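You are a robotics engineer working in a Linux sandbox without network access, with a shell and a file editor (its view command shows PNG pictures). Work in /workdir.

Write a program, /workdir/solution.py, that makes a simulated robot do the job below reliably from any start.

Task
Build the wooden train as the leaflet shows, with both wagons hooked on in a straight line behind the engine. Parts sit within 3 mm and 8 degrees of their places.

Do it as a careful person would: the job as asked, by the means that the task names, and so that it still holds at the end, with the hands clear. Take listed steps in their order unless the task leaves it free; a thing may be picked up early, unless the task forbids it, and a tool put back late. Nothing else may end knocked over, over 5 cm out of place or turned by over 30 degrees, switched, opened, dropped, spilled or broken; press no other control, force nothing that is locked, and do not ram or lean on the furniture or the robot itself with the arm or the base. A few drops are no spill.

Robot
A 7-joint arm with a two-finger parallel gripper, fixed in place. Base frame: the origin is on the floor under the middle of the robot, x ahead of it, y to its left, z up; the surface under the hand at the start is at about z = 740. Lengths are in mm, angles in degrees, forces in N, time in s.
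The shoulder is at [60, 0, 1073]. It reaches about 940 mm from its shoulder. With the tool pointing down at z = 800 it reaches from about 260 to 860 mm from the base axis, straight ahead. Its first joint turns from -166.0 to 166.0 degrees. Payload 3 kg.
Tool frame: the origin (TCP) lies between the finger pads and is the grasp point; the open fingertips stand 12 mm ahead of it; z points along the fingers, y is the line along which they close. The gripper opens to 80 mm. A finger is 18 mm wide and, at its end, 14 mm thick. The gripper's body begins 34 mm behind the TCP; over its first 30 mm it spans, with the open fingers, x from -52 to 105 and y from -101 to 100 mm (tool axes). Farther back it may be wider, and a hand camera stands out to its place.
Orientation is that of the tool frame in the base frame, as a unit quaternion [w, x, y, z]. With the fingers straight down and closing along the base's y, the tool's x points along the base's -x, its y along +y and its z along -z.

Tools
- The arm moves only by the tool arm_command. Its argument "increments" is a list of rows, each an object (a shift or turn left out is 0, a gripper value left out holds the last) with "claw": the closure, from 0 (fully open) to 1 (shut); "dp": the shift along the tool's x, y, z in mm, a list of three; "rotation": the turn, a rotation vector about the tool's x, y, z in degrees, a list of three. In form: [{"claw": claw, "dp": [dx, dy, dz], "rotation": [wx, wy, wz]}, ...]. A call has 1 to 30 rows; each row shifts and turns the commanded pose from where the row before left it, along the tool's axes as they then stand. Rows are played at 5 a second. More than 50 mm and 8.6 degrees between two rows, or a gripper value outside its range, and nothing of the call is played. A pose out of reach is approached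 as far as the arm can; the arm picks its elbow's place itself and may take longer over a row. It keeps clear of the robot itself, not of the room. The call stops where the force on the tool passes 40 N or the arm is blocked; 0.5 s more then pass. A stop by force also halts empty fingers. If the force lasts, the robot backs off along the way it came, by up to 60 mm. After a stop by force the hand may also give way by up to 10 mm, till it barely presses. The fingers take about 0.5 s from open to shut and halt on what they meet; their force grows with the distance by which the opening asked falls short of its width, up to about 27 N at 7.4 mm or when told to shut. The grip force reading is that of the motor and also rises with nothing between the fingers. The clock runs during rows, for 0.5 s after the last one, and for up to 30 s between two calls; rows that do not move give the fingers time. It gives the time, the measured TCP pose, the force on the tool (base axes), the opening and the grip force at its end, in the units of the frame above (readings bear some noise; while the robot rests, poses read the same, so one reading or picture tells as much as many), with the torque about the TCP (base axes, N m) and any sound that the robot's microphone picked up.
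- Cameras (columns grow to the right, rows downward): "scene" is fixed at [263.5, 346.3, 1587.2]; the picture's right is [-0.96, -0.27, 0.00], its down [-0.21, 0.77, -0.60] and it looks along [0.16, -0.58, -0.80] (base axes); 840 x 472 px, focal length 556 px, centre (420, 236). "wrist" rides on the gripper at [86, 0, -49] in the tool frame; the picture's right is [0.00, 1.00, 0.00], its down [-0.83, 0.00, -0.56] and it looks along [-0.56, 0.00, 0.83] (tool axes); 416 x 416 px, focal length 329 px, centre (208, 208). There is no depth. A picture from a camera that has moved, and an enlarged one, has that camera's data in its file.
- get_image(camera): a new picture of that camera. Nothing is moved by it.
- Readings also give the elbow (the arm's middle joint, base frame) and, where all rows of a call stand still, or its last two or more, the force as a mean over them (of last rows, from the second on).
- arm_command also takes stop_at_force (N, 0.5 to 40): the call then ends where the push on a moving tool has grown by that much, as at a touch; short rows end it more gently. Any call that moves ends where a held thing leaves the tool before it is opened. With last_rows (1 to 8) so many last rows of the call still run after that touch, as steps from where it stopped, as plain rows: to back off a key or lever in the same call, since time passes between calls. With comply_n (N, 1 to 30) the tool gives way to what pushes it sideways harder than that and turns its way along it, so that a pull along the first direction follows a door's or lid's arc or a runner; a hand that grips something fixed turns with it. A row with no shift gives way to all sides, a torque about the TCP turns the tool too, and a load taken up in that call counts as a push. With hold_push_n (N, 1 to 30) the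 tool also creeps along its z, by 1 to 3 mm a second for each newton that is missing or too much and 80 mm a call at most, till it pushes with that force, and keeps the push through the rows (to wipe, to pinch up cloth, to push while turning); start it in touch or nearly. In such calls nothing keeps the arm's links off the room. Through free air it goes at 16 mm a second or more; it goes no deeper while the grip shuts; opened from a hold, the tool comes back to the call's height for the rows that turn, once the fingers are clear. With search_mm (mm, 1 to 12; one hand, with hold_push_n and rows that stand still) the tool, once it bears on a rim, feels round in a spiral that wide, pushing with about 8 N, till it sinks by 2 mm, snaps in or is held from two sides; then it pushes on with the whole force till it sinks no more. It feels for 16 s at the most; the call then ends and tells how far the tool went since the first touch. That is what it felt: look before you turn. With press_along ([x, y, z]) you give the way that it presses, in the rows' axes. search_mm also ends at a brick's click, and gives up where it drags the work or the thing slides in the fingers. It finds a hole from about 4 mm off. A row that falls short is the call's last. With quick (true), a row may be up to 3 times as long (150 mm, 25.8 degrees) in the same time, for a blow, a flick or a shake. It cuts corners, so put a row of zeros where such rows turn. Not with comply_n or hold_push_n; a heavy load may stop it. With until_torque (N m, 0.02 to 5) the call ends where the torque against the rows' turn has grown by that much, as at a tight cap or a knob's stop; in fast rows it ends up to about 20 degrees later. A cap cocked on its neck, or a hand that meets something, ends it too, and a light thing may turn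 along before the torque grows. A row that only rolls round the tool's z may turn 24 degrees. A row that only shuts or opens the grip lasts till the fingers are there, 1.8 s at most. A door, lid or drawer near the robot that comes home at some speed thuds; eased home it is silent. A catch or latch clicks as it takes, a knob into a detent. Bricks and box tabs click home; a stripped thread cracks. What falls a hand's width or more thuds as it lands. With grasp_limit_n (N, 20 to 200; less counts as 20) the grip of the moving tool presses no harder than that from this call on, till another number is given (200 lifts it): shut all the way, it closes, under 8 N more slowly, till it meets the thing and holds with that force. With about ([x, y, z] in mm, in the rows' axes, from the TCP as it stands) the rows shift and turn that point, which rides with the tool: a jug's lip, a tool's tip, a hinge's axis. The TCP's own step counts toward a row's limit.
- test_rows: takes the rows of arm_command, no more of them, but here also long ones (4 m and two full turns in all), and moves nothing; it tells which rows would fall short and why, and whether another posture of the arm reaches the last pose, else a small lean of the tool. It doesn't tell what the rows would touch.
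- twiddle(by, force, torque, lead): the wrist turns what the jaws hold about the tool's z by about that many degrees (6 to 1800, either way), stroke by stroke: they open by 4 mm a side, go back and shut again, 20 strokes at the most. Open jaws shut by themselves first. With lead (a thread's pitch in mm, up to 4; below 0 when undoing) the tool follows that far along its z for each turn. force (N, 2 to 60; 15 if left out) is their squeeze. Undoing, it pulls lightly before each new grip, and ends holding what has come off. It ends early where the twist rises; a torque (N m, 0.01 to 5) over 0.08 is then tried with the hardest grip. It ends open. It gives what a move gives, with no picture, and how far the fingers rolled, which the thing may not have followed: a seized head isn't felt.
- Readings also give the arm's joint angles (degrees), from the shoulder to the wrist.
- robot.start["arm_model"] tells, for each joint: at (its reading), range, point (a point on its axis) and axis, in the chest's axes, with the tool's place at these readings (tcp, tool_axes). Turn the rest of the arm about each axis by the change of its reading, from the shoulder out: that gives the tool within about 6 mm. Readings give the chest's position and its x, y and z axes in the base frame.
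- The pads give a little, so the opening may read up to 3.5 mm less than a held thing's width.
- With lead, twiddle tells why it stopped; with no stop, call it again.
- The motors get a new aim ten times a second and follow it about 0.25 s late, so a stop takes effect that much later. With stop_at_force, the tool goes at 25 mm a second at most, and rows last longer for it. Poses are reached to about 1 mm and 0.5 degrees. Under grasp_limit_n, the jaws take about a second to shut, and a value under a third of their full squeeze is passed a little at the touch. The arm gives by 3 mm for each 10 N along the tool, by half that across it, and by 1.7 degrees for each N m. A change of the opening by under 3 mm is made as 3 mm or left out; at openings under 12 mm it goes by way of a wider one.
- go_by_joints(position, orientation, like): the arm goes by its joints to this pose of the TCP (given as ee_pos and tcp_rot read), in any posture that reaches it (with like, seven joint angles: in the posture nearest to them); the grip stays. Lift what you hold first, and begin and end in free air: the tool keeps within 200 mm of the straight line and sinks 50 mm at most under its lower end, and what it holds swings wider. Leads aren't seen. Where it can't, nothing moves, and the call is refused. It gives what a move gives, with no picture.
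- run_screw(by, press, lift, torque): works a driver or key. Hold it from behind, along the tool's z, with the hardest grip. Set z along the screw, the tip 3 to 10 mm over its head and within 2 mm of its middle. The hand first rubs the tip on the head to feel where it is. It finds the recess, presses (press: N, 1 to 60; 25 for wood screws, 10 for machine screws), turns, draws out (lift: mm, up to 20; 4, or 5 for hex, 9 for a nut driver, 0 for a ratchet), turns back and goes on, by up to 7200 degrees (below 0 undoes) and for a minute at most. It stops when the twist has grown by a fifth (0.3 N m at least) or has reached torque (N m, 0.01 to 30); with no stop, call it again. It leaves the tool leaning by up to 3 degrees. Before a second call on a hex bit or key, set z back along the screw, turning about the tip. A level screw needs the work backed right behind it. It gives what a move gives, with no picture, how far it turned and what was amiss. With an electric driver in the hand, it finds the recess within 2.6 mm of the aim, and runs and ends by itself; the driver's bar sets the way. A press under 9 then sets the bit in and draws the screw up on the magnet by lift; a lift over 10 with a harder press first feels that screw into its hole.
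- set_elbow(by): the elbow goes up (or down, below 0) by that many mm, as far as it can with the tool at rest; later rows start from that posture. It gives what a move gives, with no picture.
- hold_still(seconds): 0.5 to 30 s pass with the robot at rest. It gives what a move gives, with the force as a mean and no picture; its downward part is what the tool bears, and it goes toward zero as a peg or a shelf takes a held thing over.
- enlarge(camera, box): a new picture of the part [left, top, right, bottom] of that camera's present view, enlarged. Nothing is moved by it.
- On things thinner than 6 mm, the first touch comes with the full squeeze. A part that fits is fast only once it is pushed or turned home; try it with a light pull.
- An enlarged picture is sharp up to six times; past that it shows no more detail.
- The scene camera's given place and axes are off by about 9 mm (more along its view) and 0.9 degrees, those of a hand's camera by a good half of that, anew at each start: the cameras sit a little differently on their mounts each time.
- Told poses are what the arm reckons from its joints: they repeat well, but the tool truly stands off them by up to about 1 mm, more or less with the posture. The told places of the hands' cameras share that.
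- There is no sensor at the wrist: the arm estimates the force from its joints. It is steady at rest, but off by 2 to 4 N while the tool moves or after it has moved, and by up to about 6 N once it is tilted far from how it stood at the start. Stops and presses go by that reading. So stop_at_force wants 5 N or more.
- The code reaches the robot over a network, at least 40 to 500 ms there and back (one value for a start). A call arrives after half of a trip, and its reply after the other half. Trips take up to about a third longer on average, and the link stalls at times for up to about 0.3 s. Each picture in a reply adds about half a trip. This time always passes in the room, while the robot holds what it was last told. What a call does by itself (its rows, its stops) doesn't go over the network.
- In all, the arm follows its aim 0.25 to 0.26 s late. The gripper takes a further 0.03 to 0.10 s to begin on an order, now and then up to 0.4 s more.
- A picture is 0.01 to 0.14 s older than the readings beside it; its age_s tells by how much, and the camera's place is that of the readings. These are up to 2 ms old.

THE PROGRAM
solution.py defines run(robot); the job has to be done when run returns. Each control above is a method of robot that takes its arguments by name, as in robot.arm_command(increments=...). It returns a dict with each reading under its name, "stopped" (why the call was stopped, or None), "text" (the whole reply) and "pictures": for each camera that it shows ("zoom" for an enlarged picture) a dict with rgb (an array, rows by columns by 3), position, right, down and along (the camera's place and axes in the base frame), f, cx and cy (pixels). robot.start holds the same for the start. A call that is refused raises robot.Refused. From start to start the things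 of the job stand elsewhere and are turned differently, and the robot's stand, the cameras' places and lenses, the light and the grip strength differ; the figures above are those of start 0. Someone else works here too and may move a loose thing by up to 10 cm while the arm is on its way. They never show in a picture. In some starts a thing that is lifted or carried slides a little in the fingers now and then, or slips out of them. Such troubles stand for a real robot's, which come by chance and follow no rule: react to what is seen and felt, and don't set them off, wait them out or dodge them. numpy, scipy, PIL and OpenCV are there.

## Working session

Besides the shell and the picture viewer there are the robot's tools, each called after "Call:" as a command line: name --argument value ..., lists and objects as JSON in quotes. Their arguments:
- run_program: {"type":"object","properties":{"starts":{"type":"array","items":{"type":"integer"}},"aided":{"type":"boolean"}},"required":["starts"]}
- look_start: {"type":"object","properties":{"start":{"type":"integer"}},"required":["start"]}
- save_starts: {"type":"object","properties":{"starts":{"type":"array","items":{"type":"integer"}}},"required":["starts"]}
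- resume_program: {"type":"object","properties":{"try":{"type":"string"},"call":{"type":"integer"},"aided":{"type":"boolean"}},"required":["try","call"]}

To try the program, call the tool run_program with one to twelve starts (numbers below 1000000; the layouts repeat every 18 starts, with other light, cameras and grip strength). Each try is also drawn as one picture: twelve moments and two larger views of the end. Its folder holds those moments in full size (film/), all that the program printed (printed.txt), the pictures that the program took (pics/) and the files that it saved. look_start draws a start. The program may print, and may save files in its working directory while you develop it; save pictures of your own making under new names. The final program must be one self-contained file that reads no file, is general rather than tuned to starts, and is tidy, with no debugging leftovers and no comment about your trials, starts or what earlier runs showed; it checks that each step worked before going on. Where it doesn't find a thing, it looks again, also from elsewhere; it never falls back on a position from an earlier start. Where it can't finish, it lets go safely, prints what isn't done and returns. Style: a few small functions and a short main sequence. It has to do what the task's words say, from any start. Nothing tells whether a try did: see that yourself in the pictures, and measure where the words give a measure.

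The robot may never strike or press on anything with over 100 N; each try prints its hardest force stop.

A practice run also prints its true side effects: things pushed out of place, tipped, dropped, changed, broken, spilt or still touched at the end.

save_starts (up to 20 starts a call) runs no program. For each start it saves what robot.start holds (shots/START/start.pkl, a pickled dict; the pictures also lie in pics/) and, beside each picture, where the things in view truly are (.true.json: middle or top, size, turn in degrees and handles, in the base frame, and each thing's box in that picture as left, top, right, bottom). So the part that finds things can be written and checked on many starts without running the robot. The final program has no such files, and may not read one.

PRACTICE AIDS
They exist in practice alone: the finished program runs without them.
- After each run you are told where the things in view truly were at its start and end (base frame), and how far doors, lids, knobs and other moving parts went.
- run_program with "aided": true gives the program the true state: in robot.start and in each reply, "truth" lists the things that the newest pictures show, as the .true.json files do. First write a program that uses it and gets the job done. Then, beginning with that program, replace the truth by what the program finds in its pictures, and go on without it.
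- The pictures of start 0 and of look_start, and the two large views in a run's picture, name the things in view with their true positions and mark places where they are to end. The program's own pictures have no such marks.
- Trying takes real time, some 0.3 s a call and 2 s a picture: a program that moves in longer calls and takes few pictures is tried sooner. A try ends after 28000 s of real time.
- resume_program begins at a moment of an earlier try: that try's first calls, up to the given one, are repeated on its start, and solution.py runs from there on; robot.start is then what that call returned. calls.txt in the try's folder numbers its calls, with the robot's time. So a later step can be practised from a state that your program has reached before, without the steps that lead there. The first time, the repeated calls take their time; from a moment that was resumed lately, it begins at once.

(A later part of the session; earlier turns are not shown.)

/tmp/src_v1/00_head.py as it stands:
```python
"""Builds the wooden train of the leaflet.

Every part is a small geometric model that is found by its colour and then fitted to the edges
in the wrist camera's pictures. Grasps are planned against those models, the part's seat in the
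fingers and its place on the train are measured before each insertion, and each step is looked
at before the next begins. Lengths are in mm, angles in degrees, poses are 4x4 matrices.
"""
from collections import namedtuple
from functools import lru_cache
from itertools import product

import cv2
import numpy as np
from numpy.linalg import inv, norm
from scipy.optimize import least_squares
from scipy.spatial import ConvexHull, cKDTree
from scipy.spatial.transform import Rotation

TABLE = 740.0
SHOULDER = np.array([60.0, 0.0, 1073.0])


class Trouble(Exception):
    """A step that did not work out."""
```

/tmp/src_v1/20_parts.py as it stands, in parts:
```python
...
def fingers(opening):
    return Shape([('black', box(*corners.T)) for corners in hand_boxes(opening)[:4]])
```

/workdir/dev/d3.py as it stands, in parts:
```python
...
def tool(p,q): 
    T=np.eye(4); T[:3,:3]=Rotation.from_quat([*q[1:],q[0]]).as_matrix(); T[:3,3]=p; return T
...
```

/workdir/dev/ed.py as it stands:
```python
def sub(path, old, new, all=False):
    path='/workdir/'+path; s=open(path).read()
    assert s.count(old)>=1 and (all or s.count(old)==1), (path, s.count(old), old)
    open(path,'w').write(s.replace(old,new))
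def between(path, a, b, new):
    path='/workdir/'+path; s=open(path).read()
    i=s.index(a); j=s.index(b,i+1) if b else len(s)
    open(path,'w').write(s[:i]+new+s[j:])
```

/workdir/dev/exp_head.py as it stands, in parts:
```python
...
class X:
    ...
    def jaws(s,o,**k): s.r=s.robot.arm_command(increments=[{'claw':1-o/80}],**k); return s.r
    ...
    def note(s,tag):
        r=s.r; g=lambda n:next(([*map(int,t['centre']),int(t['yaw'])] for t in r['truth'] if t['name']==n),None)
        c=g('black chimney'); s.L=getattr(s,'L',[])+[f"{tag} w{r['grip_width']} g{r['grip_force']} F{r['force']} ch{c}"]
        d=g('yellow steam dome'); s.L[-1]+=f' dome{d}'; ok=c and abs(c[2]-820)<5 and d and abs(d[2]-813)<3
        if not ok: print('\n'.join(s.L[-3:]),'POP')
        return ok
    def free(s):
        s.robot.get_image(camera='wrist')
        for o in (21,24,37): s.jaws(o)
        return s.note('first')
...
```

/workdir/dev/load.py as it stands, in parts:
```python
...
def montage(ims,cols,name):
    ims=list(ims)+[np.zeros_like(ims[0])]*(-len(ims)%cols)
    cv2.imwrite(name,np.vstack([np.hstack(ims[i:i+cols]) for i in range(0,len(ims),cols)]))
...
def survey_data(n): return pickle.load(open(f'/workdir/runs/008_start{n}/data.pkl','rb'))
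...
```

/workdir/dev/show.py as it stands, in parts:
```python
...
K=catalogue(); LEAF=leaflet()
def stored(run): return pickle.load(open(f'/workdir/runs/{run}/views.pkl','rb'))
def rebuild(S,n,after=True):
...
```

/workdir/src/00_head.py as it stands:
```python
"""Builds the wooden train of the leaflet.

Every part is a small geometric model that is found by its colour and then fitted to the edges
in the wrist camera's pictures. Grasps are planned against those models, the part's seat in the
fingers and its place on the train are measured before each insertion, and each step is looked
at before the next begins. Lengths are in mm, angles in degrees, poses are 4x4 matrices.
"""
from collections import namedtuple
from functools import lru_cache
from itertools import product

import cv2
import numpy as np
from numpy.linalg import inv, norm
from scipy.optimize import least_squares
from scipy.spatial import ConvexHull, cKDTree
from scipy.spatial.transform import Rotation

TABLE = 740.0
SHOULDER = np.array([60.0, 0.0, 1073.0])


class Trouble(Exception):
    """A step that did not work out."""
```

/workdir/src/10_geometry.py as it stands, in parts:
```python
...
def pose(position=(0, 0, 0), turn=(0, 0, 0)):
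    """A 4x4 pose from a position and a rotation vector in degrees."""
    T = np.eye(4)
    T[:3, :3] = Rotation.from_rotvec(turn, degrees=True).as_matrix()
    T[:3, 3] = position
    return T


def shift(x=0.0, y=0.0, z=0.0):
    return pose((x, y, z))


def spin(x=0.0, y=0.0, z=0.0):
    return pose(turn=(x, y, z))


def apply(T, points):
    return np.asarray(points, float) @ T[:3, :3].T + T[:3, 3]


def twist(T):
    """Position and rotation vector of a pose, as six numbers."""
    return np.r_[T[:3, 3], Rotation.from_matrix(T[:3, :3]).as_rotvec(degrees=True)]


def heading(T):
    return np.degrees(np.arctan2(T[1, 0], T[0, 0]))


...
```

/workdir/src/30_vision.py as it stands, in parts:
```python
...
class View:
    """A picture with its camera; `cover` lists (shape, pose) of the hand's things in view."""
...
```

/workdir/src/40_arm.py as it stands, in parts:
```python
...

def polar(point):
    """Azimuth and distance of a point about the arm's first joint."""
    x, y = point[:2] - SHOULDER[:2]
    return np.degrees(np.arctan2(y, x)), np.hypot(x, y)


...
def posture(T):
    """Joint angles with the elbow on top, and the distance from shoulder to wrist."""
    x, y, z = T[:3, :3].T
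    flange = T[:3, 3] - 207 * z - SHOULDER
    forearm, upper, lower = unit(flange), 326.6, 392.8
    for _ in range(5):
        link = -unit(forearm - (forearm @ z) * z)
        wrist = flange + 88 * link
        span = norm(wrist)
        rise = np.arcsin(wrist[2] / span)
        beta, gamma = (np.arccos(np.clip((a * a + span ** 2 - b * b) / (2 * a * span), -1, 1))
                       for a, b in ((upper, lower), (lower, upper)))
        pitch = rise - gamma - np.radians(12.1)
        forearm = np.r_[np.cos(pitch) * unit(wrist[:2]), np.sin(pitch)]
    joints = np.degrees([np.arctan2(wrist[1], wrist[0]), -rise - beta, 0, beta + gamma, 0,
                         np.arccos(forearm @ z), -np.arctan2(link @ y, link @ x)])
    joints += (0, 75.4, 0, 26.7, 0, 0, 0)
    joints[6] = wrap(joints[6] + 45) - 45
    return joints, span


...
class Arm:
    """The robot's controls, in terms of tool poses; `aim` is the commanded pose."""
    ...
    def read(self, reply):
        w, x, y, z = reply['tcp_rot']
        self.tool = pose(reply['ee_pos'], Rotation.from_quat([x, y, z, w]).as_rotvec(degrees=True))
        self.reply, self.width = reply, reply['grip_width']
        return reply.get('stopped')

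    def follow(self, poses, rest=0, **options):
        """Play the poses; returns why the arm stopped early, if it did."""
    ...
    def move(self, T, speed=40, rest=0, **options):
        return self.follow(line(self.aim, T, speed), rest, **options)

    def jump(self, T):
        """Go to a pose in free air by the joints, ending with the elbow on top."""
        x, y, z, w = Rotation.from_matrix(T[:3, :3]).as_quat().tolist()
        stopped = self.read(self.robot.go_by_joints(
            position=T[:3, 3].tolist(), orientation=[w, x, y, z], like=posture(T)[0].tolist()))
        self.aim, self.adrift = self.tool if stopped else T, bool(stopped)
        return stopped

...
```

Call:
resume_program --try "runs/016_start9" --call 125

```text
start 9: the program ran to its end; ended at 331 s after 110 calls; force stops 0; side effects: ft chimney is still touched; picture: runs/032_start9/film.png
truly, at the start (base frame, mm): toy engine middle [665.0, -37.0, 787.0], turned -112.0 degrees; red boiler block middle [449.0, 18.0, 760.0], turned -151.0 degrees; black chimney middle [830.0, -59.0, 762.0], turned -171.0 degrees; yellow steam dome middle [610.0, 115.0, 757.0], turned -82.0 degrees; yellow cab block middle [790.0, -115.0, 762.0], turned -77.0 degrees; black cab roof middle [519.0, -88.0, 748.0], turned -85.0 degrees; goods wagon middle [685.0, -471.0, 788.0], turned -92.0 degrees; orange long block middle [478.0, -389.0, 751.0], turned -2.0 degrees; white round block middle [675.0, -193.0, 751.0], turned 177.0 degrees; teal long block middle [784.0, 23.0, 751.0], turned 150.0 degrees; yellow round block middle [515.0, -487.0, 751.0], turned 140.0 degrees; green plank middle [508.0, 123.0, 746.0], turned 19.0 degrees; milk wagon middle [601.0, -513.0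, 767.0], turned -96.0 degrees; toy milk churn middle [774.0, -172.0, 763.0], turned -71.0 degrees; toy milk churn middle [442.0, -180.0, 763.0], turned -147.0 degrees; toy milk churn middle [425.0, -481.0, 763.0], turned 5.0 degrees
truly, at the end (base frame, mm): toy engine middle [667.0, -35.0, 787.0], turned -112.0 degrees; red boiler block middle [680.0, -3.0, 790.0], turned -112.0 degrees; black chimney middle [688.0, 12.0, 856.0], turned -119.0 degrees; yellow steam dome middle [672.0, -19.0, 813.0], turned -96.0 degrees; yellow cab block middle [659.0, -56.0, 792.0], turned -112.0 degrees; black cab roof middle [658.0, -57.0, 821.0], turned -112.0 degrees; goods wagon middle [685.0, -471.0, 788.0], turned -92.0 degrees; orange long block middle [478.0, -389.0, 751.0], turned -2.0 degrees; white round block middle [675.0, -193.0, 751.0], turned 177.0 degrees; teal long block middle [784.0, 23.0, 751.0], turned 150.0 degrees; yellow round block middle [515.0, -487.0, 751.0], turned 140.0 degrees; green plank middle [508.0, 123.0, 746.0], turned 19.0 degrees; milk wagon middle [601.0, -513.0, 767.0], turned -96.0 degrees; toy milk churn middle [774.0, -172.0, 763.0], turned -71.0 degrees; toy milk churn middle [442.0, -180.0, 763.0], turned -147.0 degrees; toy milk churn middle [425.0, -481.0, 763.0], turned 5.0 degrees
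0 [0.0, 0.7, 0.7, 1.0, 1.1, 1.1, 1.1, 1.1, 1.1, 1.1, 0.4, 0.4, -0.1, 0.0, -1.2, -1.4, -1.4, -1.4, -1.4, -1.4, -1.4, -0.8, -0.1, -0.1]
1 [0.0, 1.0, 1.0, 1.4, 1.3, 2.2, 2.1, 1.1, 1.2, 1.2, 0.2, 0.3, 0.3, -0.7, -0.6, -0.6, -1.5, -1.6, -1.6, -1.6, -0.8, -0.8, -0.8, 0.7]
1.0 [ 0.3 -0.5] -0.2,-1.2 0.0,0.5 0.0,0.5 -0.4,-0.6 0.2,0.5 0.0
1.0 [-0.9 -1. ] 0.0,-0.1 0.0,-0.2 0.0,-0.2 -0.3,1.2 -0.2,-0.4 0.4
1.0 [0.6 0.8] -0.0,0.1 -0.0,0.1 -0.0,0.1 0.8,-0.4 0.3,0.2 0.7
1.0 [0.2 0.5] -0.2,-0.5 -0.2,-0.5 0.1,0.6 -0.6,-0.3 0.3,0.8 0.2
1.0 [0.1 0.9] 0.2,-0.3 0.2,-0.3 -0.4,-0.1 -0.5,-0.1 0.4,0.0 0.4
1.0 [ 0.6 -1. ] 0.1,-0.2 -0.0,-0.1 -0.0,-0.2 0.7,0.6 -0.1,-0.3 0.0
0.7 [ 0.7 -0.9] 0.1,0.4 -0.5,-0.6 0.2,0.4 0.1,0.3 0.1,0.4 0.2
0.7 [ 0.5 -0.6] -0.2,-0.6 -0.2,-0.5 -0.2,-0.5 0.4,0.7 -0.2,-0.3 0.5
0.7 [0.7 0.1] -0.6,0.0 0.8,-0.1 0.1,0.3 0.1,0.1 0.1,0.1 -0.2
0.7 [-0.4 -0.2] -0.1,-0.8 -0.3,0.8 -0.1,-0.6 0.3,0.2 0.3,0.1 0.2
0.7 [-0.9 -0.8] -0.2,0.7 -0.9,-0.2 0.5,0.1 0.5,0.1 -1.0,-0.0 0.8
0.7 [0.3 0.3] -0.2,-0.3 0.3,0.4 0.3,0.3 -0.1,-0.5 0.3,0.5 -0.1
```

```bash
cd /workdir; python3 - <<'E'
exec(open('/workdir/dev/ed.py').read())
sub('src/40_arm.py','''    def jump(self, T):''','''    def nudge(self, point, way):
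        """Shift a point of the tool level by a little; the wrist alone does that most finely."""
        bend, roll = np.radians(self.reply['joint angles'][5:])
        link, z = np.array([np.cos(roll), -np.sin(roll), 0]), np.array([0, 0, 1.0])
        axes = np.array([np.cos(bend) * z - np.sin(bend) * link, np.cross(z, link), z])
        shifts = np.cross(axes, [FLANGE * z - LINK * link] * 2 + [0 * z])
        moves = (shifts + np.cross(axes, point)) @ self.tool[:2, :3].T
        angles = np.linalg.solve(np.c_[moves, axes @ self.tool[2, :3]].T, [*way, 0])
        return self.follow([self.aim @ pose(angles @ shifts, np.degrees(angles @ axes))])

    def jump(self, T):''')
sub('src/40_arm.py','T[:3, 3] - 207 * z','T[:3, 3] - FLANGE * z')
sub('src/40_arm.py','flange + 88 * link','flange + LINK * link')
sub('src/40_arm.py','''def polar(point):''','''FLANGE, LINK = 207.0, 88.0  # from the TCP back to the last joint, and from there to the wrist


def polar(point):''')
E
cat src/00_head.py src/10_geometry.py src/40_arm.py - > solution.py <<'E'
def run(robot):
    robot.start=robot.arm_command(increments=[{'dp':[0,0,-15]},{}]) if False else robot.start
    class R: pass
    r=R(); r.start=robot.arm_command(increments=[{'dp':[0,0,-15]},{}]); r.arm_command=robot.arm_command
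    a=Arm(r); rng=np.random.default_rng(0); p=np.array([0,0,30.]); P=lambda:apply(a.tool,p)
    for k in range(16):
        if k==8: a.move(a.aim@pose((40,100,-30),(0,30,50)),rest=2)
        a.move(shift(*rng.uniform(-3,3,3))@a.aim,rest=1)
        d=np.r_[rng.uniform(-1,1,2),0]; tgt=P()+d; o=[]
        for i in range(3):
            a.nudge(p,(tgt-P())[:2]); o.append((P()-tgt).round(2).tolist())
        print(d[:2].round(1),' '.join(f'{a:.2f},{b:.2f}' for a,b,c in o),o[-1][2])
E
```

```text
(no output)
```

Call:
resume_program --try "runs/016_start9" --call 125

```text
start 9: the program ran to its end; ended at 291 s after 66 calls; force stops 0; side effects: ft chimney is still touched; picture: runs/033_start9/film.png
truly, at the start (base frame, mm): toy engine middle [665.0, -37.0, 787.0], turned -112.0 degrees; red boiler block middle [449.0, 18.0, 760.0], turned -151.0 degrees; black chimney middle [830.0, -59.0, 762.0], turned -171.0 degrees; yellow steam dome middle [610.0, 115.0, 757.0], turned -82.0 degrees; yellow cab block middle [790.0, -115.0, 762.0], turned -77.0 degrees; black cab roof middle [519.0, -88.0, 748.0], turned -85.0 degrees; goods wagon middle [685.0, -471.0, 788.0], turned -92.0 degrees; orange long block middle [478.0, -389.0, 751.0], turned -2.0 degrees; white round block middle [675.0, -193.0, 751.0], turned 177.0 degrees; teal long block middle [784.0, 23.0, 751.0], turned 150.0 degrees; yellow round block middle [515.0, -487.0, 751.0], turned 140.0 degrees; green plank middle [508.0, 123.0, 746.0], turned 19.0 degrees; milk wagon middle [601.0, -513.0, 767.0], turned -96.0 degrees; toy milk churn middle [774.0, -172.0, 763.0], turned -71.0 degrees; toy milk churn middle [442.0, -180.0, 763.0], turned -147.0 degrees; toy milk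 churn middle [425.0, -481.0, 763.0], turned 5.0 degrees
truly, at the end (base frame, mm): toy engine middle [667.0, -35.0, 787.0], turned -112.0 degrees; red boiler block middle [680.0, -3.0, 790.0], turned -112.0 degrees; black chimney middle [576.0, -2.0, 901.0], turned -173.0 degrees; yellow steam dome middle [672.0, -19.0, 813.0], turned -96.0 degrees; yellow cab block middle [659.0, -56.0, 792.0], turned -112.0 degrees; black cab roof middle [658.0, -57.0, 821.0], turned -112.0 degrees; goods wagon middle [685.0, -471.0, 788.0], turned -92.0 degrees; orange long block middle [478.0, -389.0, 751.0], turned -2.0 degrees; white round block middle [675.0, -193.0, 751.0], turned 177.0 degrees; teal long block middle [784.0, 23.0, 751.0], turned 150.0 degrees; yellow round block middle [515.0, -487.0, 751.0], turned 140.0 degrees; green plank middle [508.0, 123.0, 746.0], turned 19.0 degrees; milk wagon middle [601.0, -513.0, 767.0], turned -96.0 degrees; toy milk churn middle [774.0, -172.0, 763.0], turned -71.0 degrees; toy milk churn middle [442.0, -180.0, 763.0], turned -147.0 degrees; toy milk churn middle [425.0, -481.0, 763.0], turned 5.0 degrees
[-1.   0.6] 0.17,0.07 0.17,-0.03 0.17,-0.03 -0.2
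[0.1 0.9] 0.44,0.25 0.54,0.05 -0.36,0.15 0.1
[-0.9  0.5] 0.16,0.39 -0.17,-0.01 -0.12,0.12 -0.09
[-0.4 -0.2] -0.60,0.45 0.29,-0.41 0.39,-0.31 -0.01
[0.3 0.2] -0.39,-0.33 0.29,0.72 -0.60,-0.22 -0.3
[0.4 0.3] -0.34,-0.35 0.36,0.35 0.36,0.25 0.2
[0.4 0.1] -0.44,0.05 0.11,-0.67 0.11,-0.57 -0.0
[ 0.9 -0.3] -0.85,-0.13 -0.22,0.10 0.28,-0.30 1.0
[-0.3 -0.2] -0.38,-0.78 0.32,0.32 0.22,0.22 -0.4
[-0.8  0.7] 0.01,0.21 0.01,0.21 0.01,0.11 0.32
[-0.9 -0.3] 0.73,0.30 -0.47,0.50 -0.47,0.50 -0.09
[-0.5 -0.9] -0.46,-0.10 -0.36,-0.00 0.88,-0.74 -0.21
[ 0.2 -0.4] -0.16,0.60 0.50,-0.13 0.55,-0.13 -0.01
[-0.3 -0.8] -0.33,0.19 -0.33,0.29 0.54,-0.54 -0.52
[ 0.9 -0. ] -0.91,-0.10 0.49,0.30 0.49,0.30 0.0
[ 0.9 -0.1] 0.20,-0.82 -0.30,1.08 0.10,-0.82 -0.2
```

```bash
cd /workdir && cat src/00_head.py src/10_geometry.py src/40_arm.py - > solution.py <<'E'
def run(robot):
    class R: pass
    r=R(); r.start=robot.arm_command(increments=[{'dp':[0,0,-15]},{}]); r.arm_command=robot.arm_command
    a=Arm(r); p=np.array([0,0,30.]); P=lambda:apply(a.tool,p)
    print(a.reply['tcp_rot'],a.reply['joint angles'])
    for ax in (0,1):
        p0,T0,e0=P(),a.tool,np.array(a.reply['elbow']); last=None
        for i,s in enumerate([1]*10+[-1]*10):
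            a.nudge(p,np.eye(2)[ax]*0.2*s)
            row=np.r_[P()-p0,twist(a.tool@inv(T0))[3:]*10,a.reply['elbow']-e0].round(1)
            if last is None or np.abs(row-last).max()>0.15: print(i,' '.join(f'{v:.1f}' for v in row)); last=row
E
```

```text
(no output)
```

Call:
resume_program --try "runs/016_start9" --call 125

```text
start 9: the program ran to its end; ended at 261 s after 41 calls; force stops 0; side effects: ft chimney is still touched; picture: runs/034_start9/film.png
truly, at the start (base frame, mm): toy engine middle [665.0, -37.0, 787.0], turned -112.0 degrees; red boiler block middle [449.0, 18.0, 760.0], turned -151.0 degrees; black chimney middle [830.0, -59.0, 762.0], turned -171.0 degrees; yellow steam dome middle [610.0, 115.0, 757.0], turned -82.0 degrees; yellow cab block middle [790.0, -115.0, 762.0], turned -77.0 degrees; black cab roof middle [519.0, -88.0, 748.0], turned -85.0 degrees; goods wagon middle [685.0, -471.0, 788.0], turned -92.0 degrees; orange long block middle [478.0, -389.0, 751.0], turned -2.0 degrees; white round block middle [675.0, -193.0, 751.0], turned 177.0 degrees; teal long block middle [784.0, 23.0, 751.0], turned 150.0 degrees; yellow round block middle [515.0, -487.0, 751.0], turned 140.0 degrees; green plank middle [508.0, 123.0, 746.0], turned 19.0 degrees; milk wagon middle [601.0, -513.0, 767.0], turned -96.0 degrees; toy milk churn middle [774.0, -172.0, 763.0], turned -71.0 degrees; toy milk churn middle [442.0, -180.0, 763.0], turned -147.0 degrees; toy milk churn middle [425.0, -481.0, 763.0], turned 5.0 degrees
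truly, at the end (base frame, mm): toy engine middle [667.0, -35.0, 787.0], turned -112.0 degrees; red boiler block middle [680.0, -3.0, 790.0], turned -112.0 degrees; black chimney middle [686.0, 12.0, 853.0], turned -117.0 degrees; yellow steam dome middle [672.0, -19.0, 813.0], turned -96.0 degrees; yellow cab block middle [659.0, -56.0, 792.0], turned -112.0 degrees; black cab roof middle [658.0, -57.0, 821.0], turned -112.0 degrees; goods wagon middle [685.0, -471.0, 788.0], turned -92.0 degrees; orange long block middle [478.0, -389.0, 751.0], turned -2.0 degrees; white round block middle [675.0, -193.0, 751.0], turned 177.0 degrees; teal long block middle [784.0, 23.0, 751.0], turned 150.0 degrees; yellow round block middle [515.0, -487.0, 751.0], turned 140.0 degrees; green plank middle [508.0, 123.0, 746.0], turned 19.0 degrees; milk wagon middle [601.0, -513.0, 767.0], turned -96.0 degrees; toy milk churn middle [774.0, -172.0, 763.0], turned -71.0 degrees; toy milk churn middle [442.0, -180.0, 763.0], turned -147.0 degrees; toy milk churn middle [425.0, -481.0, 763.0], turned 5.0 degrees
[-0.004, -0.56, 0.829, 0.003] [-8.1, 29.2, 9.7, 109.9, -7.1, 42.0, -62.4]
0 1.0 -0.9 0.1 0.0 0.0 0.0 0.0 0.0 0.0
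2 1.5 0.1 0.0 0.0 0.0 0.0 1.1 -0.1 -0.8
3 2.0 0.1 -0.0 0.7 -5.1 -0.0 -0.1 0.0 0.3
6 2.4 -0.6 0.1 0.0 -4.1 -0.0 -0.1 0.0 0.3
7 2.5 -0.3 0.4 0.7 -5.1 -0.0 -0.1 0.0 0.3
16 1.5 -0.4 0.3 0.7 -5.1 -0.0 -0.1 0.0 0.3
0 0.0 0.0 0.0 -0.0 -0.0 -0.0 0.0 0.0 0.0
1 -0.3 0.3 -0.4 -0.0 -0.0 -0.0 0.0 0.0 0.0
2 -0.5 0.4 -0.6 3.2 3.5 0.6 0.3 -0.9 -0.2
6 -0.8 1.2 -0.8 6.7 0.4 0.6 -1.0 -0.8 -0.4
7 -1.0 1.2 -0.9 7.6 1.0 0.6 0.0 -0.8 -0.2
15 -1.1 0.5 -0.9 2.5 4.5 0.0 0.2 0.1 -0.3
16 -1.0 0.7 -0.7 3.2 3.5 0.0 0.2 0.1 -0.3
18 -0.4 0.2 -0.6 3.2 3.5 0.0 0.0 -0.8 -0.2
```

```bash
cd /workdir && python3 - <<'E'
exec(open('/workdir/dev/ed.py').read())
between('src/40_arm.py','    def nudge(','    def jump(','')
E
python3 - <<'E'
import sys; sys.argv=sys.argv[:1]
exec(open('/workdir/dev/show.py').read())
S=stored('016_start9')
for n in (51,52):
    v,B,H,e=rebuild(S,n,False); T=[t for t in e['things'] if t[0]=='engine'][0][1]
    print(v.tool[:3,3].round(1),H[1][:3,3].round(1),apply(T,(-36.5,0,56)).round(1),heading(T),twist(e['hold']).round(1),twist(e['D']).round(2))
import json
for f in sorted(glob.glob('/workdir/runs/029_start9/pics/*wrist.json'))[:3]: print(f,json.load(open(f))['position'])
print(v.told[:3,3])
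E
python3 -c "
from PIL import Image
import glob
fs=sorted(glob.glob('/workdir/runs/029_start9/pics/*wrist.png'))
ims=[Image.open(f) for f in (fs[0],fs[1],fs[2],fs[3])]
o=Image.new('RGB',(1664,416))
for i,m in enumerate(ims): o.paste(m,(416*i,0))
o.save('/workdir/dev/a.png')"
```

```text
[685.8  12.7 851.7] [685.7  13.1 815.1] [685.7  12.1 796.1] -112.04434857781268 [-1.000e-01 -1.000e-01  3.660e+01 -5.000e-01  1.798e+02  5.000e-01] [ 3.41 -1.69  2.97 -0.    0.06  0.34]
[686.7  12.  832.2] [686.7  12.6 795.3] [685.7  12.1 795.7] -112.1012683567654 [   0.    -0.2   36.8    0.4 -179.5   -1.1] [ 3.41 -1.69  2.97 -0.    0.06  0.34]
/workdir/runs/029_start9/pics/156_wrist.json [654.8, -68.7, 880.2]
/workdir/runs/029_start9/pics/158_wrist.json [654.8, -68.7, 880.2]
/workdir/runs/029_start9/pics/163_wrist.json [655.2, -69.1, 880.2]
[654.9 -68.6 880.1]
```

View /workdir/dev/a.png

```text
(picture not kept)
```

```bash
cd /workdir && cat runs/029_start9/pics/156_wrist.json; echo; python3 - <<'E'
import sys; sys.argv=sys.argv[:1]
exec(open('/workdir/dev/show.py').read())
d=survey_data(9)
log=d['log'] if isinstance(d,dict) else d
M=[inv(e['tool'])@View(e['pic']).told for e in log]
for m in M: print(twist(m).round(2))
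S=stored('016_start9'); print(twist(S[0]['mount']).round(2)); print(S[51]['cam'])
st=pickle.load(open('/workdir/shots/9/start.pkl','rb')); print(st['ee_pos'],st['tcp_rot'],{k:v for k,v in st['pictures']['wrist'].items() if k!='rgb'})
E
head -3 runs/017_start9/printed.txt
```

```text
{"position": [654.8, -68.7, 880.2], "right": [-0.9275, 0.3736, 0.0142], "down": [0.3133, 0.7559, 0.5749], "along": [0.204, 0.5377, -0.8181], "f": 328.6, "cx": 208.0, "cy": 208.0, "age_s": 0.023}
[ 85.34   0.29 -49.33 -26.88 -26.68  87.31]
[ 8.566e+01  2.000e-02 -4.942e+01 -2.682e+01 -2.674e+01  8.721e+01]
[ 85.95  -0.12 -48.93 -26.7  -26.94  86.98]
[ 85.67   0.89 -49.13 -26.74 -26.83  87.09]
[ 86.33   1.32 -48.89 -26.65 -27.06  87.17]
[ 86.06   0.75 -49.36 -26.86 -26.89  87.09]
[ 85.9    0.35 -49.08 -26.8  -26.88  87.22]
[ 85.89   0.63 -49.34 -26.79 -26.65  87.26]
[ 86.01  -0.16 -49.27 -26.89 -26.82  87.17]
[ 85.74   0.42 -48.94 -26.82 -26.86  87.2 ]
[ 85.9    0.3  -49.3  -26.79 -26.8   87.21]
{'position': array([654.9, -68.6, 880.1]), 'right': array([-0.9276,  0.3734,  0.0145]), 'down': array([0.3133, 0.7559, 0.5749]), 'along': array([ 0.2037,  0.5379, -0.8181]), 'f': 328.6, 'cx': 208.0, 'cy': 208.0, 'age_s': 0.023}
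[429.4, 225.8, 1029.3] [0.0, 0.0, 1.0, 0.0] {'position': array([ 343.5,  226.1, 1078.6]), 'right': array([2.2e-03, 1.0e+00, 6.0e-04]), 'down': array([ 0.8271, -0.0021,  0.5621]), 'along': array([ 5.621e-01, -8.000e-04, -8.271e-01]), 'f': 328.6, 'cx': 208.0, 'cy': 208.0, 'age_s': 0.031}
start [686.4, 11.5, 832.4] 23.8 39.7 [[686, 11, 819], [672, -19, 813]] 
18 [686.4, 11.5, 832.4] 23.8 39.9 [[686, 11, 819], [672, -19, 813]] 
21 [686.0, 11.6, 832.4] 23.8 20.2 [[686, 11, 819], [672, -19, 813]] 
```

```bash
cd /workdir && cat dev/exp_head.py - > solution.py <<'E'
import cv2
def run(robot):
    x=X(robot); y=x.R[:,1]
    def shot():
        p=robot.get_image(camera='wrist')['pictures']['wrist']
        return cv2.GaussianBlur(cv2.cvtColor(np.asarray(p['rgb']),cv2.COLOR_RGB2GRAY).astype(np.float32)[5:170,60:360],(0,0),2),np.array(p['position']),np.array(p['along'])
    a0,c0,l0=shot(); p0=np.array(x.r['ee_pos']); cmd=0; M=np.eye(2,3,dtype=np.float32)
    for s in [1]*10+[-1]*12+[0]*2:
        x.r=robot.arm_command(increments=[{'dp':[0,0.25*s,0]}]); cmd+=0.25*s
        a,c,l=shot(); M=cv2.findTransformECC(a0,a,M,cv2.MOTION_TRANSLATION)[1]
        print(f"{cmd:.2f} ee {(x.r['ee_pos']-p0)@y:.1f} cam {(c+68*l-c0-68*l0)@y:.1f} img {-M[0,2]*68/329:.2f}")
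E
```

```text
(no output)
```

Call:
resume_program --try "runs/016_start9" --call 125

```text
start 9: the program ran to its end; ended at 256 s after 50 calls; force stops 0; side effects: ft chimney is still touched; picture: runs/035_start9/film.png
truly, at the start (base frame, mm): toy engine middle [665.0, -37.0, 787.0], turned -112.0 degrees; red boiler block middle [449.0, 18.0, 760.0], turned -151.0 degrees; black chimney middle [830.0, -59.0, 762.0], turned -171.0 degrees; yellow steam dome middle [610.0, 115.0, 757.0], turned -82.0 degrees; yellow cab block middle [790.0, -115.0, 762.0], turned -77.0 degrees; black cab roof middle [519.0, -88.0, 748.0], turned -85.0 degrees; goods wagon middle [685.0, -471.0, 788.0], turned -92.0 degrees; orange long block middle [478.0, -389.0, 751.0], turned -2.0 degrees; white round block middle [675.0, -193.0, 751.0], turned 177.0 degrees; teal long block middle [784.0, 23.0, 751.0], turned 150.0 degrees; yellow round block middle [515.0, -487.0, 751.0], turned 140.0 degrees; green plank middle [508.0, 123.0, 746.0], turned 19.0 degrees; milk wagon middle [601.0, -513.0, 767.0], turned -96.0 degrees; toy milk churn middle [774.0, -172.0, 763.0], turned -71.0 degrees; toy milk churn middle [442.0, -180.0, 763.0], turned -147.0 degrees; toy milk churn middle [425.0, -481.0, 763.0], turned 5.0 degrees
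truly, at the end (base frame, mm): toy engine middle [667.0, -35.0, 787.0], turned -112.0 degrees; red boiler block middle [680.0, -3.0, 790.0], turned -112.0 degrees; black chimney middle [686.0, 12.0, 838.0], turned -117.0 degrees; yellow steam dome middle [672.0, -19.0, 813.0], turned -96.0 degrees; yellow cab block middle [659.0, -56.0, 792.0], turned -112.0 degrees; black cab roof middle [658.0, -57.0, 821.0], turned -112.0 degrees; goods wagon middle [685.0, -471.0, 788.0], turned -92.0 degrees; orange long block middle [478.0, -389.0, 751.0], turned -2.0 degrees; white round block middle [675.0, -193.0, 751.0], turned 177.0 degrees; teal long block middle [784.0, 23.0, 751.0], turned 150.0 degrees; yellow round block middle [515.0, -487.0, 751.0], turned 140.0 degrees; green plank middle [508.0, 123.0, 746.0], turned 19.0 degrees; milk wagon middle [601.0, -513.0, 767.0], turned -96.0 degrees; toy milk churn middle [774.0, -172.0, 763.0], turned -71.0 degrees; toy milk churn middle [442.0, -180.0, 763.0], turned -147.0 degrees; toy milk churn middle [425.0, -481.0, 763.0], turned 5.0 degrees
0.25 ee -0.0 cam -0.0 img -0.00
0.50 ee -0.0 cam -0.0 img 0.01
0.75 ee -0.0 cam -0.0 img 0.00
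1.00 ee -0.0 cam -0.0 img 0.01
1.25 ee -0.0 cam -0.0 img 0.01
1.50 ee 0.8 cam 0.8 img 0.85
1.75 ee 0.8 cam 0.7 img 0.88
2.00 ee 0.8 cam 0.7 img 0.87
2.25 ee 0.8 cam 0.7 img 0.87
2.50 ee 0.8 cam 0.8 img 0.87
2.25 ee 0.8 cam 0.7 img 0.85
2.00 ee 0.8 cam 0.7 img 0.87
1.75 ee 0.8 cam 0.7 img 0.87
1.50 ee 0.8 cam 0.8 img 0.89
1.25 ee 0.8 cam 0.8 img 0.87
1.00 ee 0.8 cam 0.7 img 0.87
0.75 ee -0.4 cam -0.1 img -0.02
0.50 ee -0.3 cam -0.1 img -0.01
0.25 ee -0.3 cam -0.1 img -0.02
0.00 ee -0.3 cam -0.1 img -0.01
-0.25 ee -0.3 cam -0.1 img -0.00
-0.50 ee -1.0 cam -0.8 img -0.55
-0.50 ee -0.9 cam -0.8 img -0.58
-0.50 ee -0.9 cam -0.8 img -0.58
```

```bash
cd /workdir; cat dev/exp_head.py - > solution.py <<'E'
import pickle
def run(robot):
    x=X(robot); L=[]
    def shot(tag): L.append((tag,robot.get_image(camera='wrist')['pictures']['wrist'],x.r['force'],x.r['grip_width']))
    shot(0); cmd=0
    for s in [1]*5+[-1]*10+[1]*5:
        x.r=robot.arm_command(increments=[{'dp':[0,0.75*s,0]}]); cmd+=0.75*s; shot(cmd)
    for s in [1]*3+[-1]*3:
        x.r=robot.arm_command(increments=[{'dp':[0,0,1.0*s]}]); cmd+=s; shot(100+cmd)
    pickle.dump(L,open('L.pkl','wb'))
E
```

```text
(no output)
```

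Call:
resume_program --try "runs/016_start9" --call 127

```text
start 9: the program ran to its end; ended at 263 s after 54 calls; force stops 0; side effects: ft chimney is still touched; picture: runs/036_start9/film.png
truly, at the start (base frame, mm): toy engine middle [665.0, -37.0, 787.0], turned -112.0 degrees; red boiler block middle [449.0, 18.0, 760.0], turned -151.0 degrees; black chimney middle [830.0, -59.0, 762.0], turned -171.0 degrees; yellow steam dome middle [610.0, 115.0, 757.0], turned -82.0 degrees; yellow cab block middle [790.0, -115.0, 762.0], turned -77.0 degrees; black cab roof middle [519.0, -88.0, 748.0], turned -85.0 degrees; goods wagon middle [685.0, -471.0, 788.0], turned -92.0 degrees; orange long block middle [478.0, -389.0, 751.0], turned -2.0 degrees; white round block middle [675.0, -193.0, 751.0], turned 177.0 degrees; teal long block middle [784.0, 23.0, 751.0], turned 150.0 degrees; yellow round block middle [515.0, -487.0, 751.0], turned 140.0 degrees; green plank middle [508.0, 123.0, 746.0], turned 19.0 degrees; milk wagon middle [601.0, -513.0, 767.0], turned -96.0 degrees; toy milk churn middle [774.0, -172.0, 763.0], turned -71.0 degrees; toy milk churn middle [442.0, -180.0, 763.0], turned -147.0 degrees; toy milk churn middle [425.0, -481.0, 763.0], turned 5.0 degrees
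truly, at the end (base frame, mm): toy engine middle [668.0, -35.0, 787.0], turned -113.0 degrees; red boiler block middle [681.0, -4.0, 790.0], turned -112.0 degrees; black chimney middle [686.0, 11.0, 818.0], turned -117.0 degrees; yellow steam dome middle [673.0, -19.0, 813.0], turned -97.0 degrees; yellow cab block middle [660.0, -55.0, 792.0], turned -113.0 degrees; black cab roof middle [659.0, -56.0, 821.0], turned -113.0 degrees; goods wagon middle [685.0, -471.0, 788.0], turned -92.0 degrees; orange long block middle [478.0, -389.0, 751.0], turned -2.0 degrees; white round block middle [675.0, -193.0, 751.0], turned 177.0 degrees; teal long block middle [784.0, 23.0, 751.0], turned 150.0 degrees; yellow round block middle [515.0, -487.0, 751.0], turned 140.0 degrees; green plank middle [508.0, 123.0, 746.0], turned 19.0 degrees; milk wagon middle [601.0, -513.0, 767.0], turned -96.0 degrees; toy milk churn middle [774.0, -172.0, 763.0], turned -71.0 degrees; toy milk churn middle [442.0, -180.0, 763.0], turned -147.0 degrees; toy milk churn middle [425.0, -481.0, 763.0], turned 5.0 degrees
```

```bash
cd /workdir && cat > dev/t_play.py <<'E'
import sys; a=sys.argv[1:]; sys.argv=sys.argv[:1]
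exec(open('/workdir/dev/show.py').read())
S=stored('016_start9'); e=S[51]; T=[t for t in e['things'] if t[0]=='engine'][0]; load=T[2]; T=T[1]
L=pickle.load(open(f'/workdir/runs/{a[0]}/L.pkl','rb')); ax=spin(z=heading(T)); R=(3,2,1.5,1,0.7,0.5)
cur={p:T@s for p,s in load}; ims=[]
for tag,pic,F,w in L:
    v=View(pic,e['D'],tint=e['tint']); tool=v.told@inv(e['mount']); H=(K['chimney'].shape,tool@S[50]['hold']); v.cover=[(fingers(24),tool),H]
    o=f'{tag:6.2f} dowel {apply(inv(T),H[1][:3,3]).round(1)}'
    for p,s in load:
        if p=='cab': continue
        others=[(K['engine'].shape,T)]+[(K[q].shape,cur[q]) for q,r in load if q!=p]
        sp=(1,1,0.3,5,1,0.1) if p=='dome' else (1,1,0.3,0.1,0.1,1)
        cur[p],su,h=fit(K[p].shape,cur[p],[v],others,sp,ax,R); c=K[p].shape.centre
        o+=f' {p} {(apply(inv(T)@cur[p],c)-apply(s,c)).round(1)}'+(f' {heading(inv(T)@cur[p]@inv(s)):.1f}' if p=='boiler' else '')
    print(o,F[2]); ims.append(v.image[180:,100:310,::-1].astype('u1'))
montage([cv2.resize(ims[i],None,fx=2,fy=2,interpolation=cv2.INTER_CUBIC) for i in (0,5,15,23)],4,'/workdir/dev/a.png')
E
OMP_NUM_THREADS=1 python3 dev/t_play.py 036_start9
```

```text
  0.00 dowel [-37.4   0.6  55.9] boiler [-0.6  0.4  0.2] 0.8 roof [ 0.2 -0.1  0.1] dome [-0.3 -1.5  0.8] 0.8
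  0.75 dowel [-37.7  -0.7  55.8] boiler [-0.7  0.6  0.1] 0.7 roof [ 0.1  0.1 -0. ] dome [-0.2 -1.3  1. ] 1.1
  1.50 dowel [-38.1  -1.6  55.6] boiler [-0.9 -0.1  0. ] 1.4 roof [-0.1  0.1 -0.2] dome [-0.3 -1.6  0.8] 1.0
  2.25 dowel [-37.5  -2.4  55.6] boiler [-1.2 -1.1 -0.2] 2.4 roof [ 0.4 -0.2 -0.2] dome [ 0.1 -2.4  0.8] -0.1
  3.00 dowel [-37.9  -3.2  56. ] boiler [-1.6 -1.2 -0. ] 2.8 roof [-0.  -0.1  0.2] dome [-0.3 -2.5  1.1] 0.6
  3.75 dowel [-38.   -3.1  56. ] boiler [-2.1 -1.1 -0. ] 2.8 roof [-0.1 -0.1  0.2] dome [-0.4 -2.4  1.1] -0.1
  3.00 dowel [-38.   -3.1  56. ] boiler [-2.1 -1.2 -0.1] 2.8 roof [-0.1 -0.1  0.2] dome [-0.4 -2.4  1.2] -0.1
  2.25 dowel [-37.6  -2.5  55.6] boiler [-1.4 -1.6 -0. ] 2.7 roof [ 0.  -0.3 -0.2] dome [-0.1 -2.7  0.9] -0.6
  1.50 dowel [-37.4  -1.3  55.7] boiler [-1.3 -1.1 -0.1] 2.4 roof [ 0.1 -0.2 -0.1] dome [-0.1 -2.4  0.9] -0.7
  0.75 dowel [-37.4  -1.4  55.7] boiler [-1.  -1.1 -0.1] 2.5 roof [ 0.1 -0.3 -0.1] dome [-0.  -2.5  0.9] -0.7
  0.00 dowel [-37.   -0.3  55.8] boiler [-1.  -0.3 -0.1] 1.4 roof [ 0.3 -0.1  0. ] dome [ 0.3 -2.1  1. ] -0.8
 -0.75 dowel [-37.    0.6  55.9] boiler [-0.9  0.3 -0. ] 0.8 roof [0.2 0.1 0.1] dome [ 0.2 -1.6  1.1] -0.8
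 -1.50 dowel [-37.7   1.8  55.6] boiler [-0.9  1.3 -0.1] -0.1 roof [-0.3  0.2 -0.2] dome [-0.2 -0.9  0.9] -0.6
 -2.25 dowel [-37.5   2.4  55.8] boiler [-1.2  1.8 -0. ] -0.6 roof [-0.4  0.3 -0. ] dome [-0.4 -0.5  0.9] 0.0
 -3.00 dowel [-37.4   3.6  55.9] boiler [-1.2  2.9  0. ] -1.1 roof [-0.4  0.7  0. ] dome [-0.3  0.3  1. ] -0.7
 -3.75 dowel [-37.4   3.7  55.9] boiler [-1.3  2.9  0. ] -1.2 roof [-0.4  0.7  0. ] dome [-0.2  0.3  1. ] -0.5
 -3.00 dowel [-37.4   3.7  55.9] boiler [-1.3  2.9  0.1] -1.2 roof [-0.4  0.7  0.1] dome [-0.2  0.3  1. ] -0.6
 -2.25 dowel [-37.4   2.5  55.8] boiler [-1.1  2.7 -0. ] -1.1 roof [-0.3  0.5 -0. ] dome [-0.1  0.2  0.9] -0.8
 -1.50 dowel [-37.8   1.5  55.9] boiler [-1.3  2.3  0. ] -0.8 roof [-0.4  0.4  0.1] dome [-0.3 -0.   1. ] -0.7
 -0.75 dowel [-37.7   1.5  55.9] boiler [-1.1  2.3  0.1] -0.8 roof [-0.4  0.4  0.1] dome [-0.3 -0.   1. ] -0.5
  0.00 dowel [-37.1   0.2  55.8] boiler [-1.1  1.5 -0. ] 0.6 roof [-0.5  0.3 -0.1] dome [ 0.  -0.5  0.9] -0.3
101.00 dowel [-37.1   0.2  55.8] boiler [-1.1  1.5 -0.1] 0.7 roof [-0.4  0.4 -0.1] dome [ 0.1 -0.5  0.9] 2.1
102.00 dowel [-37.1   0.2  55.8] boiler [-1.1  1.4 -0.1] 0.7 roof [-0.4  0.3 -0. ] dome [ 0.  -0.5  1. ] 4.2
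103.00 dowel [-37.    0.5  55.9] boiler [-1.   1.7 -0. ] 0.7 roof [-0.3  0.5  0.1] dome [ 0.2 -0.3  1.1] 5.5
102.00 dowel [-37.2   0.6  55.8] boiler [-0.9  1.8 -0. ] 0.7 roof [-0.4  0.6 -0. ] dome [ 0.1 -0.2  1. ] 4.3
101.00 dowel [-37.2   0.4  55.8] boiler [-1.2  1.7 -0.1] 0.7 roof [-0.4  0.6  0. ] dome [ 0.  -0.2  1. ] 2.1
100.00 dowel [-37.2   0.4  55.9] boiler [-1.3  1.7 -0. ] 0.7 roof [-0.3  0.6  0. ] dome [ 0.1 -0.2  1.1] 0.3
```

View /workdir/dev/a.png

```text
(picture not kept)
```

```bash
cd /workdir; cat dev/exp_head.py - > solution.py <<'E'
def run(robot):
    x=X(robot)
    if not x.free(): return
    y=x.R[:,1]; rng=np.random.default_rng(1)
    def P():
        p=robot.get_image(camera='wrist')['pictures']['wrist']; C=np.c_[p['right'],p['down'],p['along']]
        return (np.array(p['position'])+C@np.array([0,27,140.]))[:2]
    def step(v): x.r=robot.arm_command(increments=[{'dp':(x.R.T@np.r_[v,0]).tolist()}])
    home=P(); o=[]
    for i in range(24):
        x.jaws(0); u=y[:2]*(-1)**i
        step(home+1.8*u-P()+0.8*u); p=P(); h=p-0.8*u; n=0
        while np.linalg.norm(p-h)>0.45 and n<8:
            step((h-p)*(1.5 if n==0 else 0.8)); p=P(); n+=1; d=np.linalg.norm(p-h)
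            if d>0.8: h=p+(h-p)*0.8/d
        x.jaws(37); o.append(f'{n}:{np.linalg.norm(p-h):.1f}')
        if not x.note(f'{i}'): break
    print(o)
E
```

```text
(no output)
```

Call:
resume_program --try "runs/016_start9" --call 127 --aided true

```text
start 9: the program ran to its end; ended at 235 s after 13 calls; force stops 0; side effects: none; picture: runs/037_start9/film.png
truly, at the start (base frame, mm): toy engine middle [665.0, -37.0, 787.0], turned -112.0 degrees; red boiler block middle [449.0, 18.0, 760.0], turned -151.0 degrees; black chimney middle [830.0, -59.0, 762.0], turned -171.0 degrees; yellow steam dome middle [610.0, 115.0, 757.0], turned -82.0 degrees; yellow cab block middle [790.0, -115.0, 762.0], turned -77.0 degrees; black cab roof middle [519.0, -88.0, 748.0], turned -85.0 degrees; goods wagon middle [685.0, -471.0, 788.0], turned -92.0 degrees; orange long block middle [478.0, -389.0, 751.0], turned -2.0 degrees; white round block middle [675.0, -193.0, 751.0], turned 177.0 degrees; teal long block middle [784.0, 23.0, 751.0], turned 150.0 degrees; yellow round block middle [515.0, -487.0, 751.0], turned 140.0 degrees; green plank middle [508.0, 123.0, 746.0], turned 19.0 degrees; milk wagon middle [601.0, -513.0, 767.0], turned -96.0 degrees; toy milk churn middle [774.0, -172.0, 763.0], turned -71.0 degrees; toy milk churn middle [442.0, -180.0, 763.0], turned -147.0 degrees; toy milk churn middle [425.0, -481.0, 763.0], turned 5.0 degrees
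truly, at the end (base frame, mm): toy engine middle [662.0, -45.0, 787.0], turned -109.0 degrees; red boiler block middle [672.0, -13.0, 790.0], turned -110.0 degrees; yellow steam dome middle [665.0, -29.0, 813.0], turned -157.0 degrees; yellow cab block middle [655.0, -66.0, 792.0], turned -109.0 degrees; black cab roof middle [654.0, -66.0, 821.0], turned -107.0 degrees; goods wagon middle [685.0, -471.0, 788.0], turned -92.0 degrees; orange long block middle [478.0, -389.0, 751.0], turned -2.0 degrees; white round block middle [675.0, -193.0, 751.0], turned 177.0 degrees; teal long block middle [784.0, 23.0, 751.0], turned 150.0 degrees; yellow round block middle [515.0, -487.0, 751.0], turned 140.0 degrees; green plank middle [508.0, 123.0, 746.0], turned 19.0 degrees; milk wagon middle [601.0, -513.0, 767.0], turned -96.0 degrees; toy milk churn middle [774.0, -172.0, 763.0], turned -71.0 degrees; toy milk churn middle [442.0, -180.0, 763.0], turned -147.0 degrees; toy milk churn middle [425.0, -481.0, 763.0], turned 5.0 degrees; orange tail lamp middle [811.0, -341.0, 757.0], turned 120.0 degrees
first w36.6 g0.1 F[-0.6, 4.1, 1.1] ch[688, 11, 818, -116] dome[672, -19, 813, -96]
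0 w37.6 g0.0 F[0.2, 4.3, 0.8] ch[793, 179, 770, 40] dome[665, -29, 813, -157] POP
['1:0.4']
```

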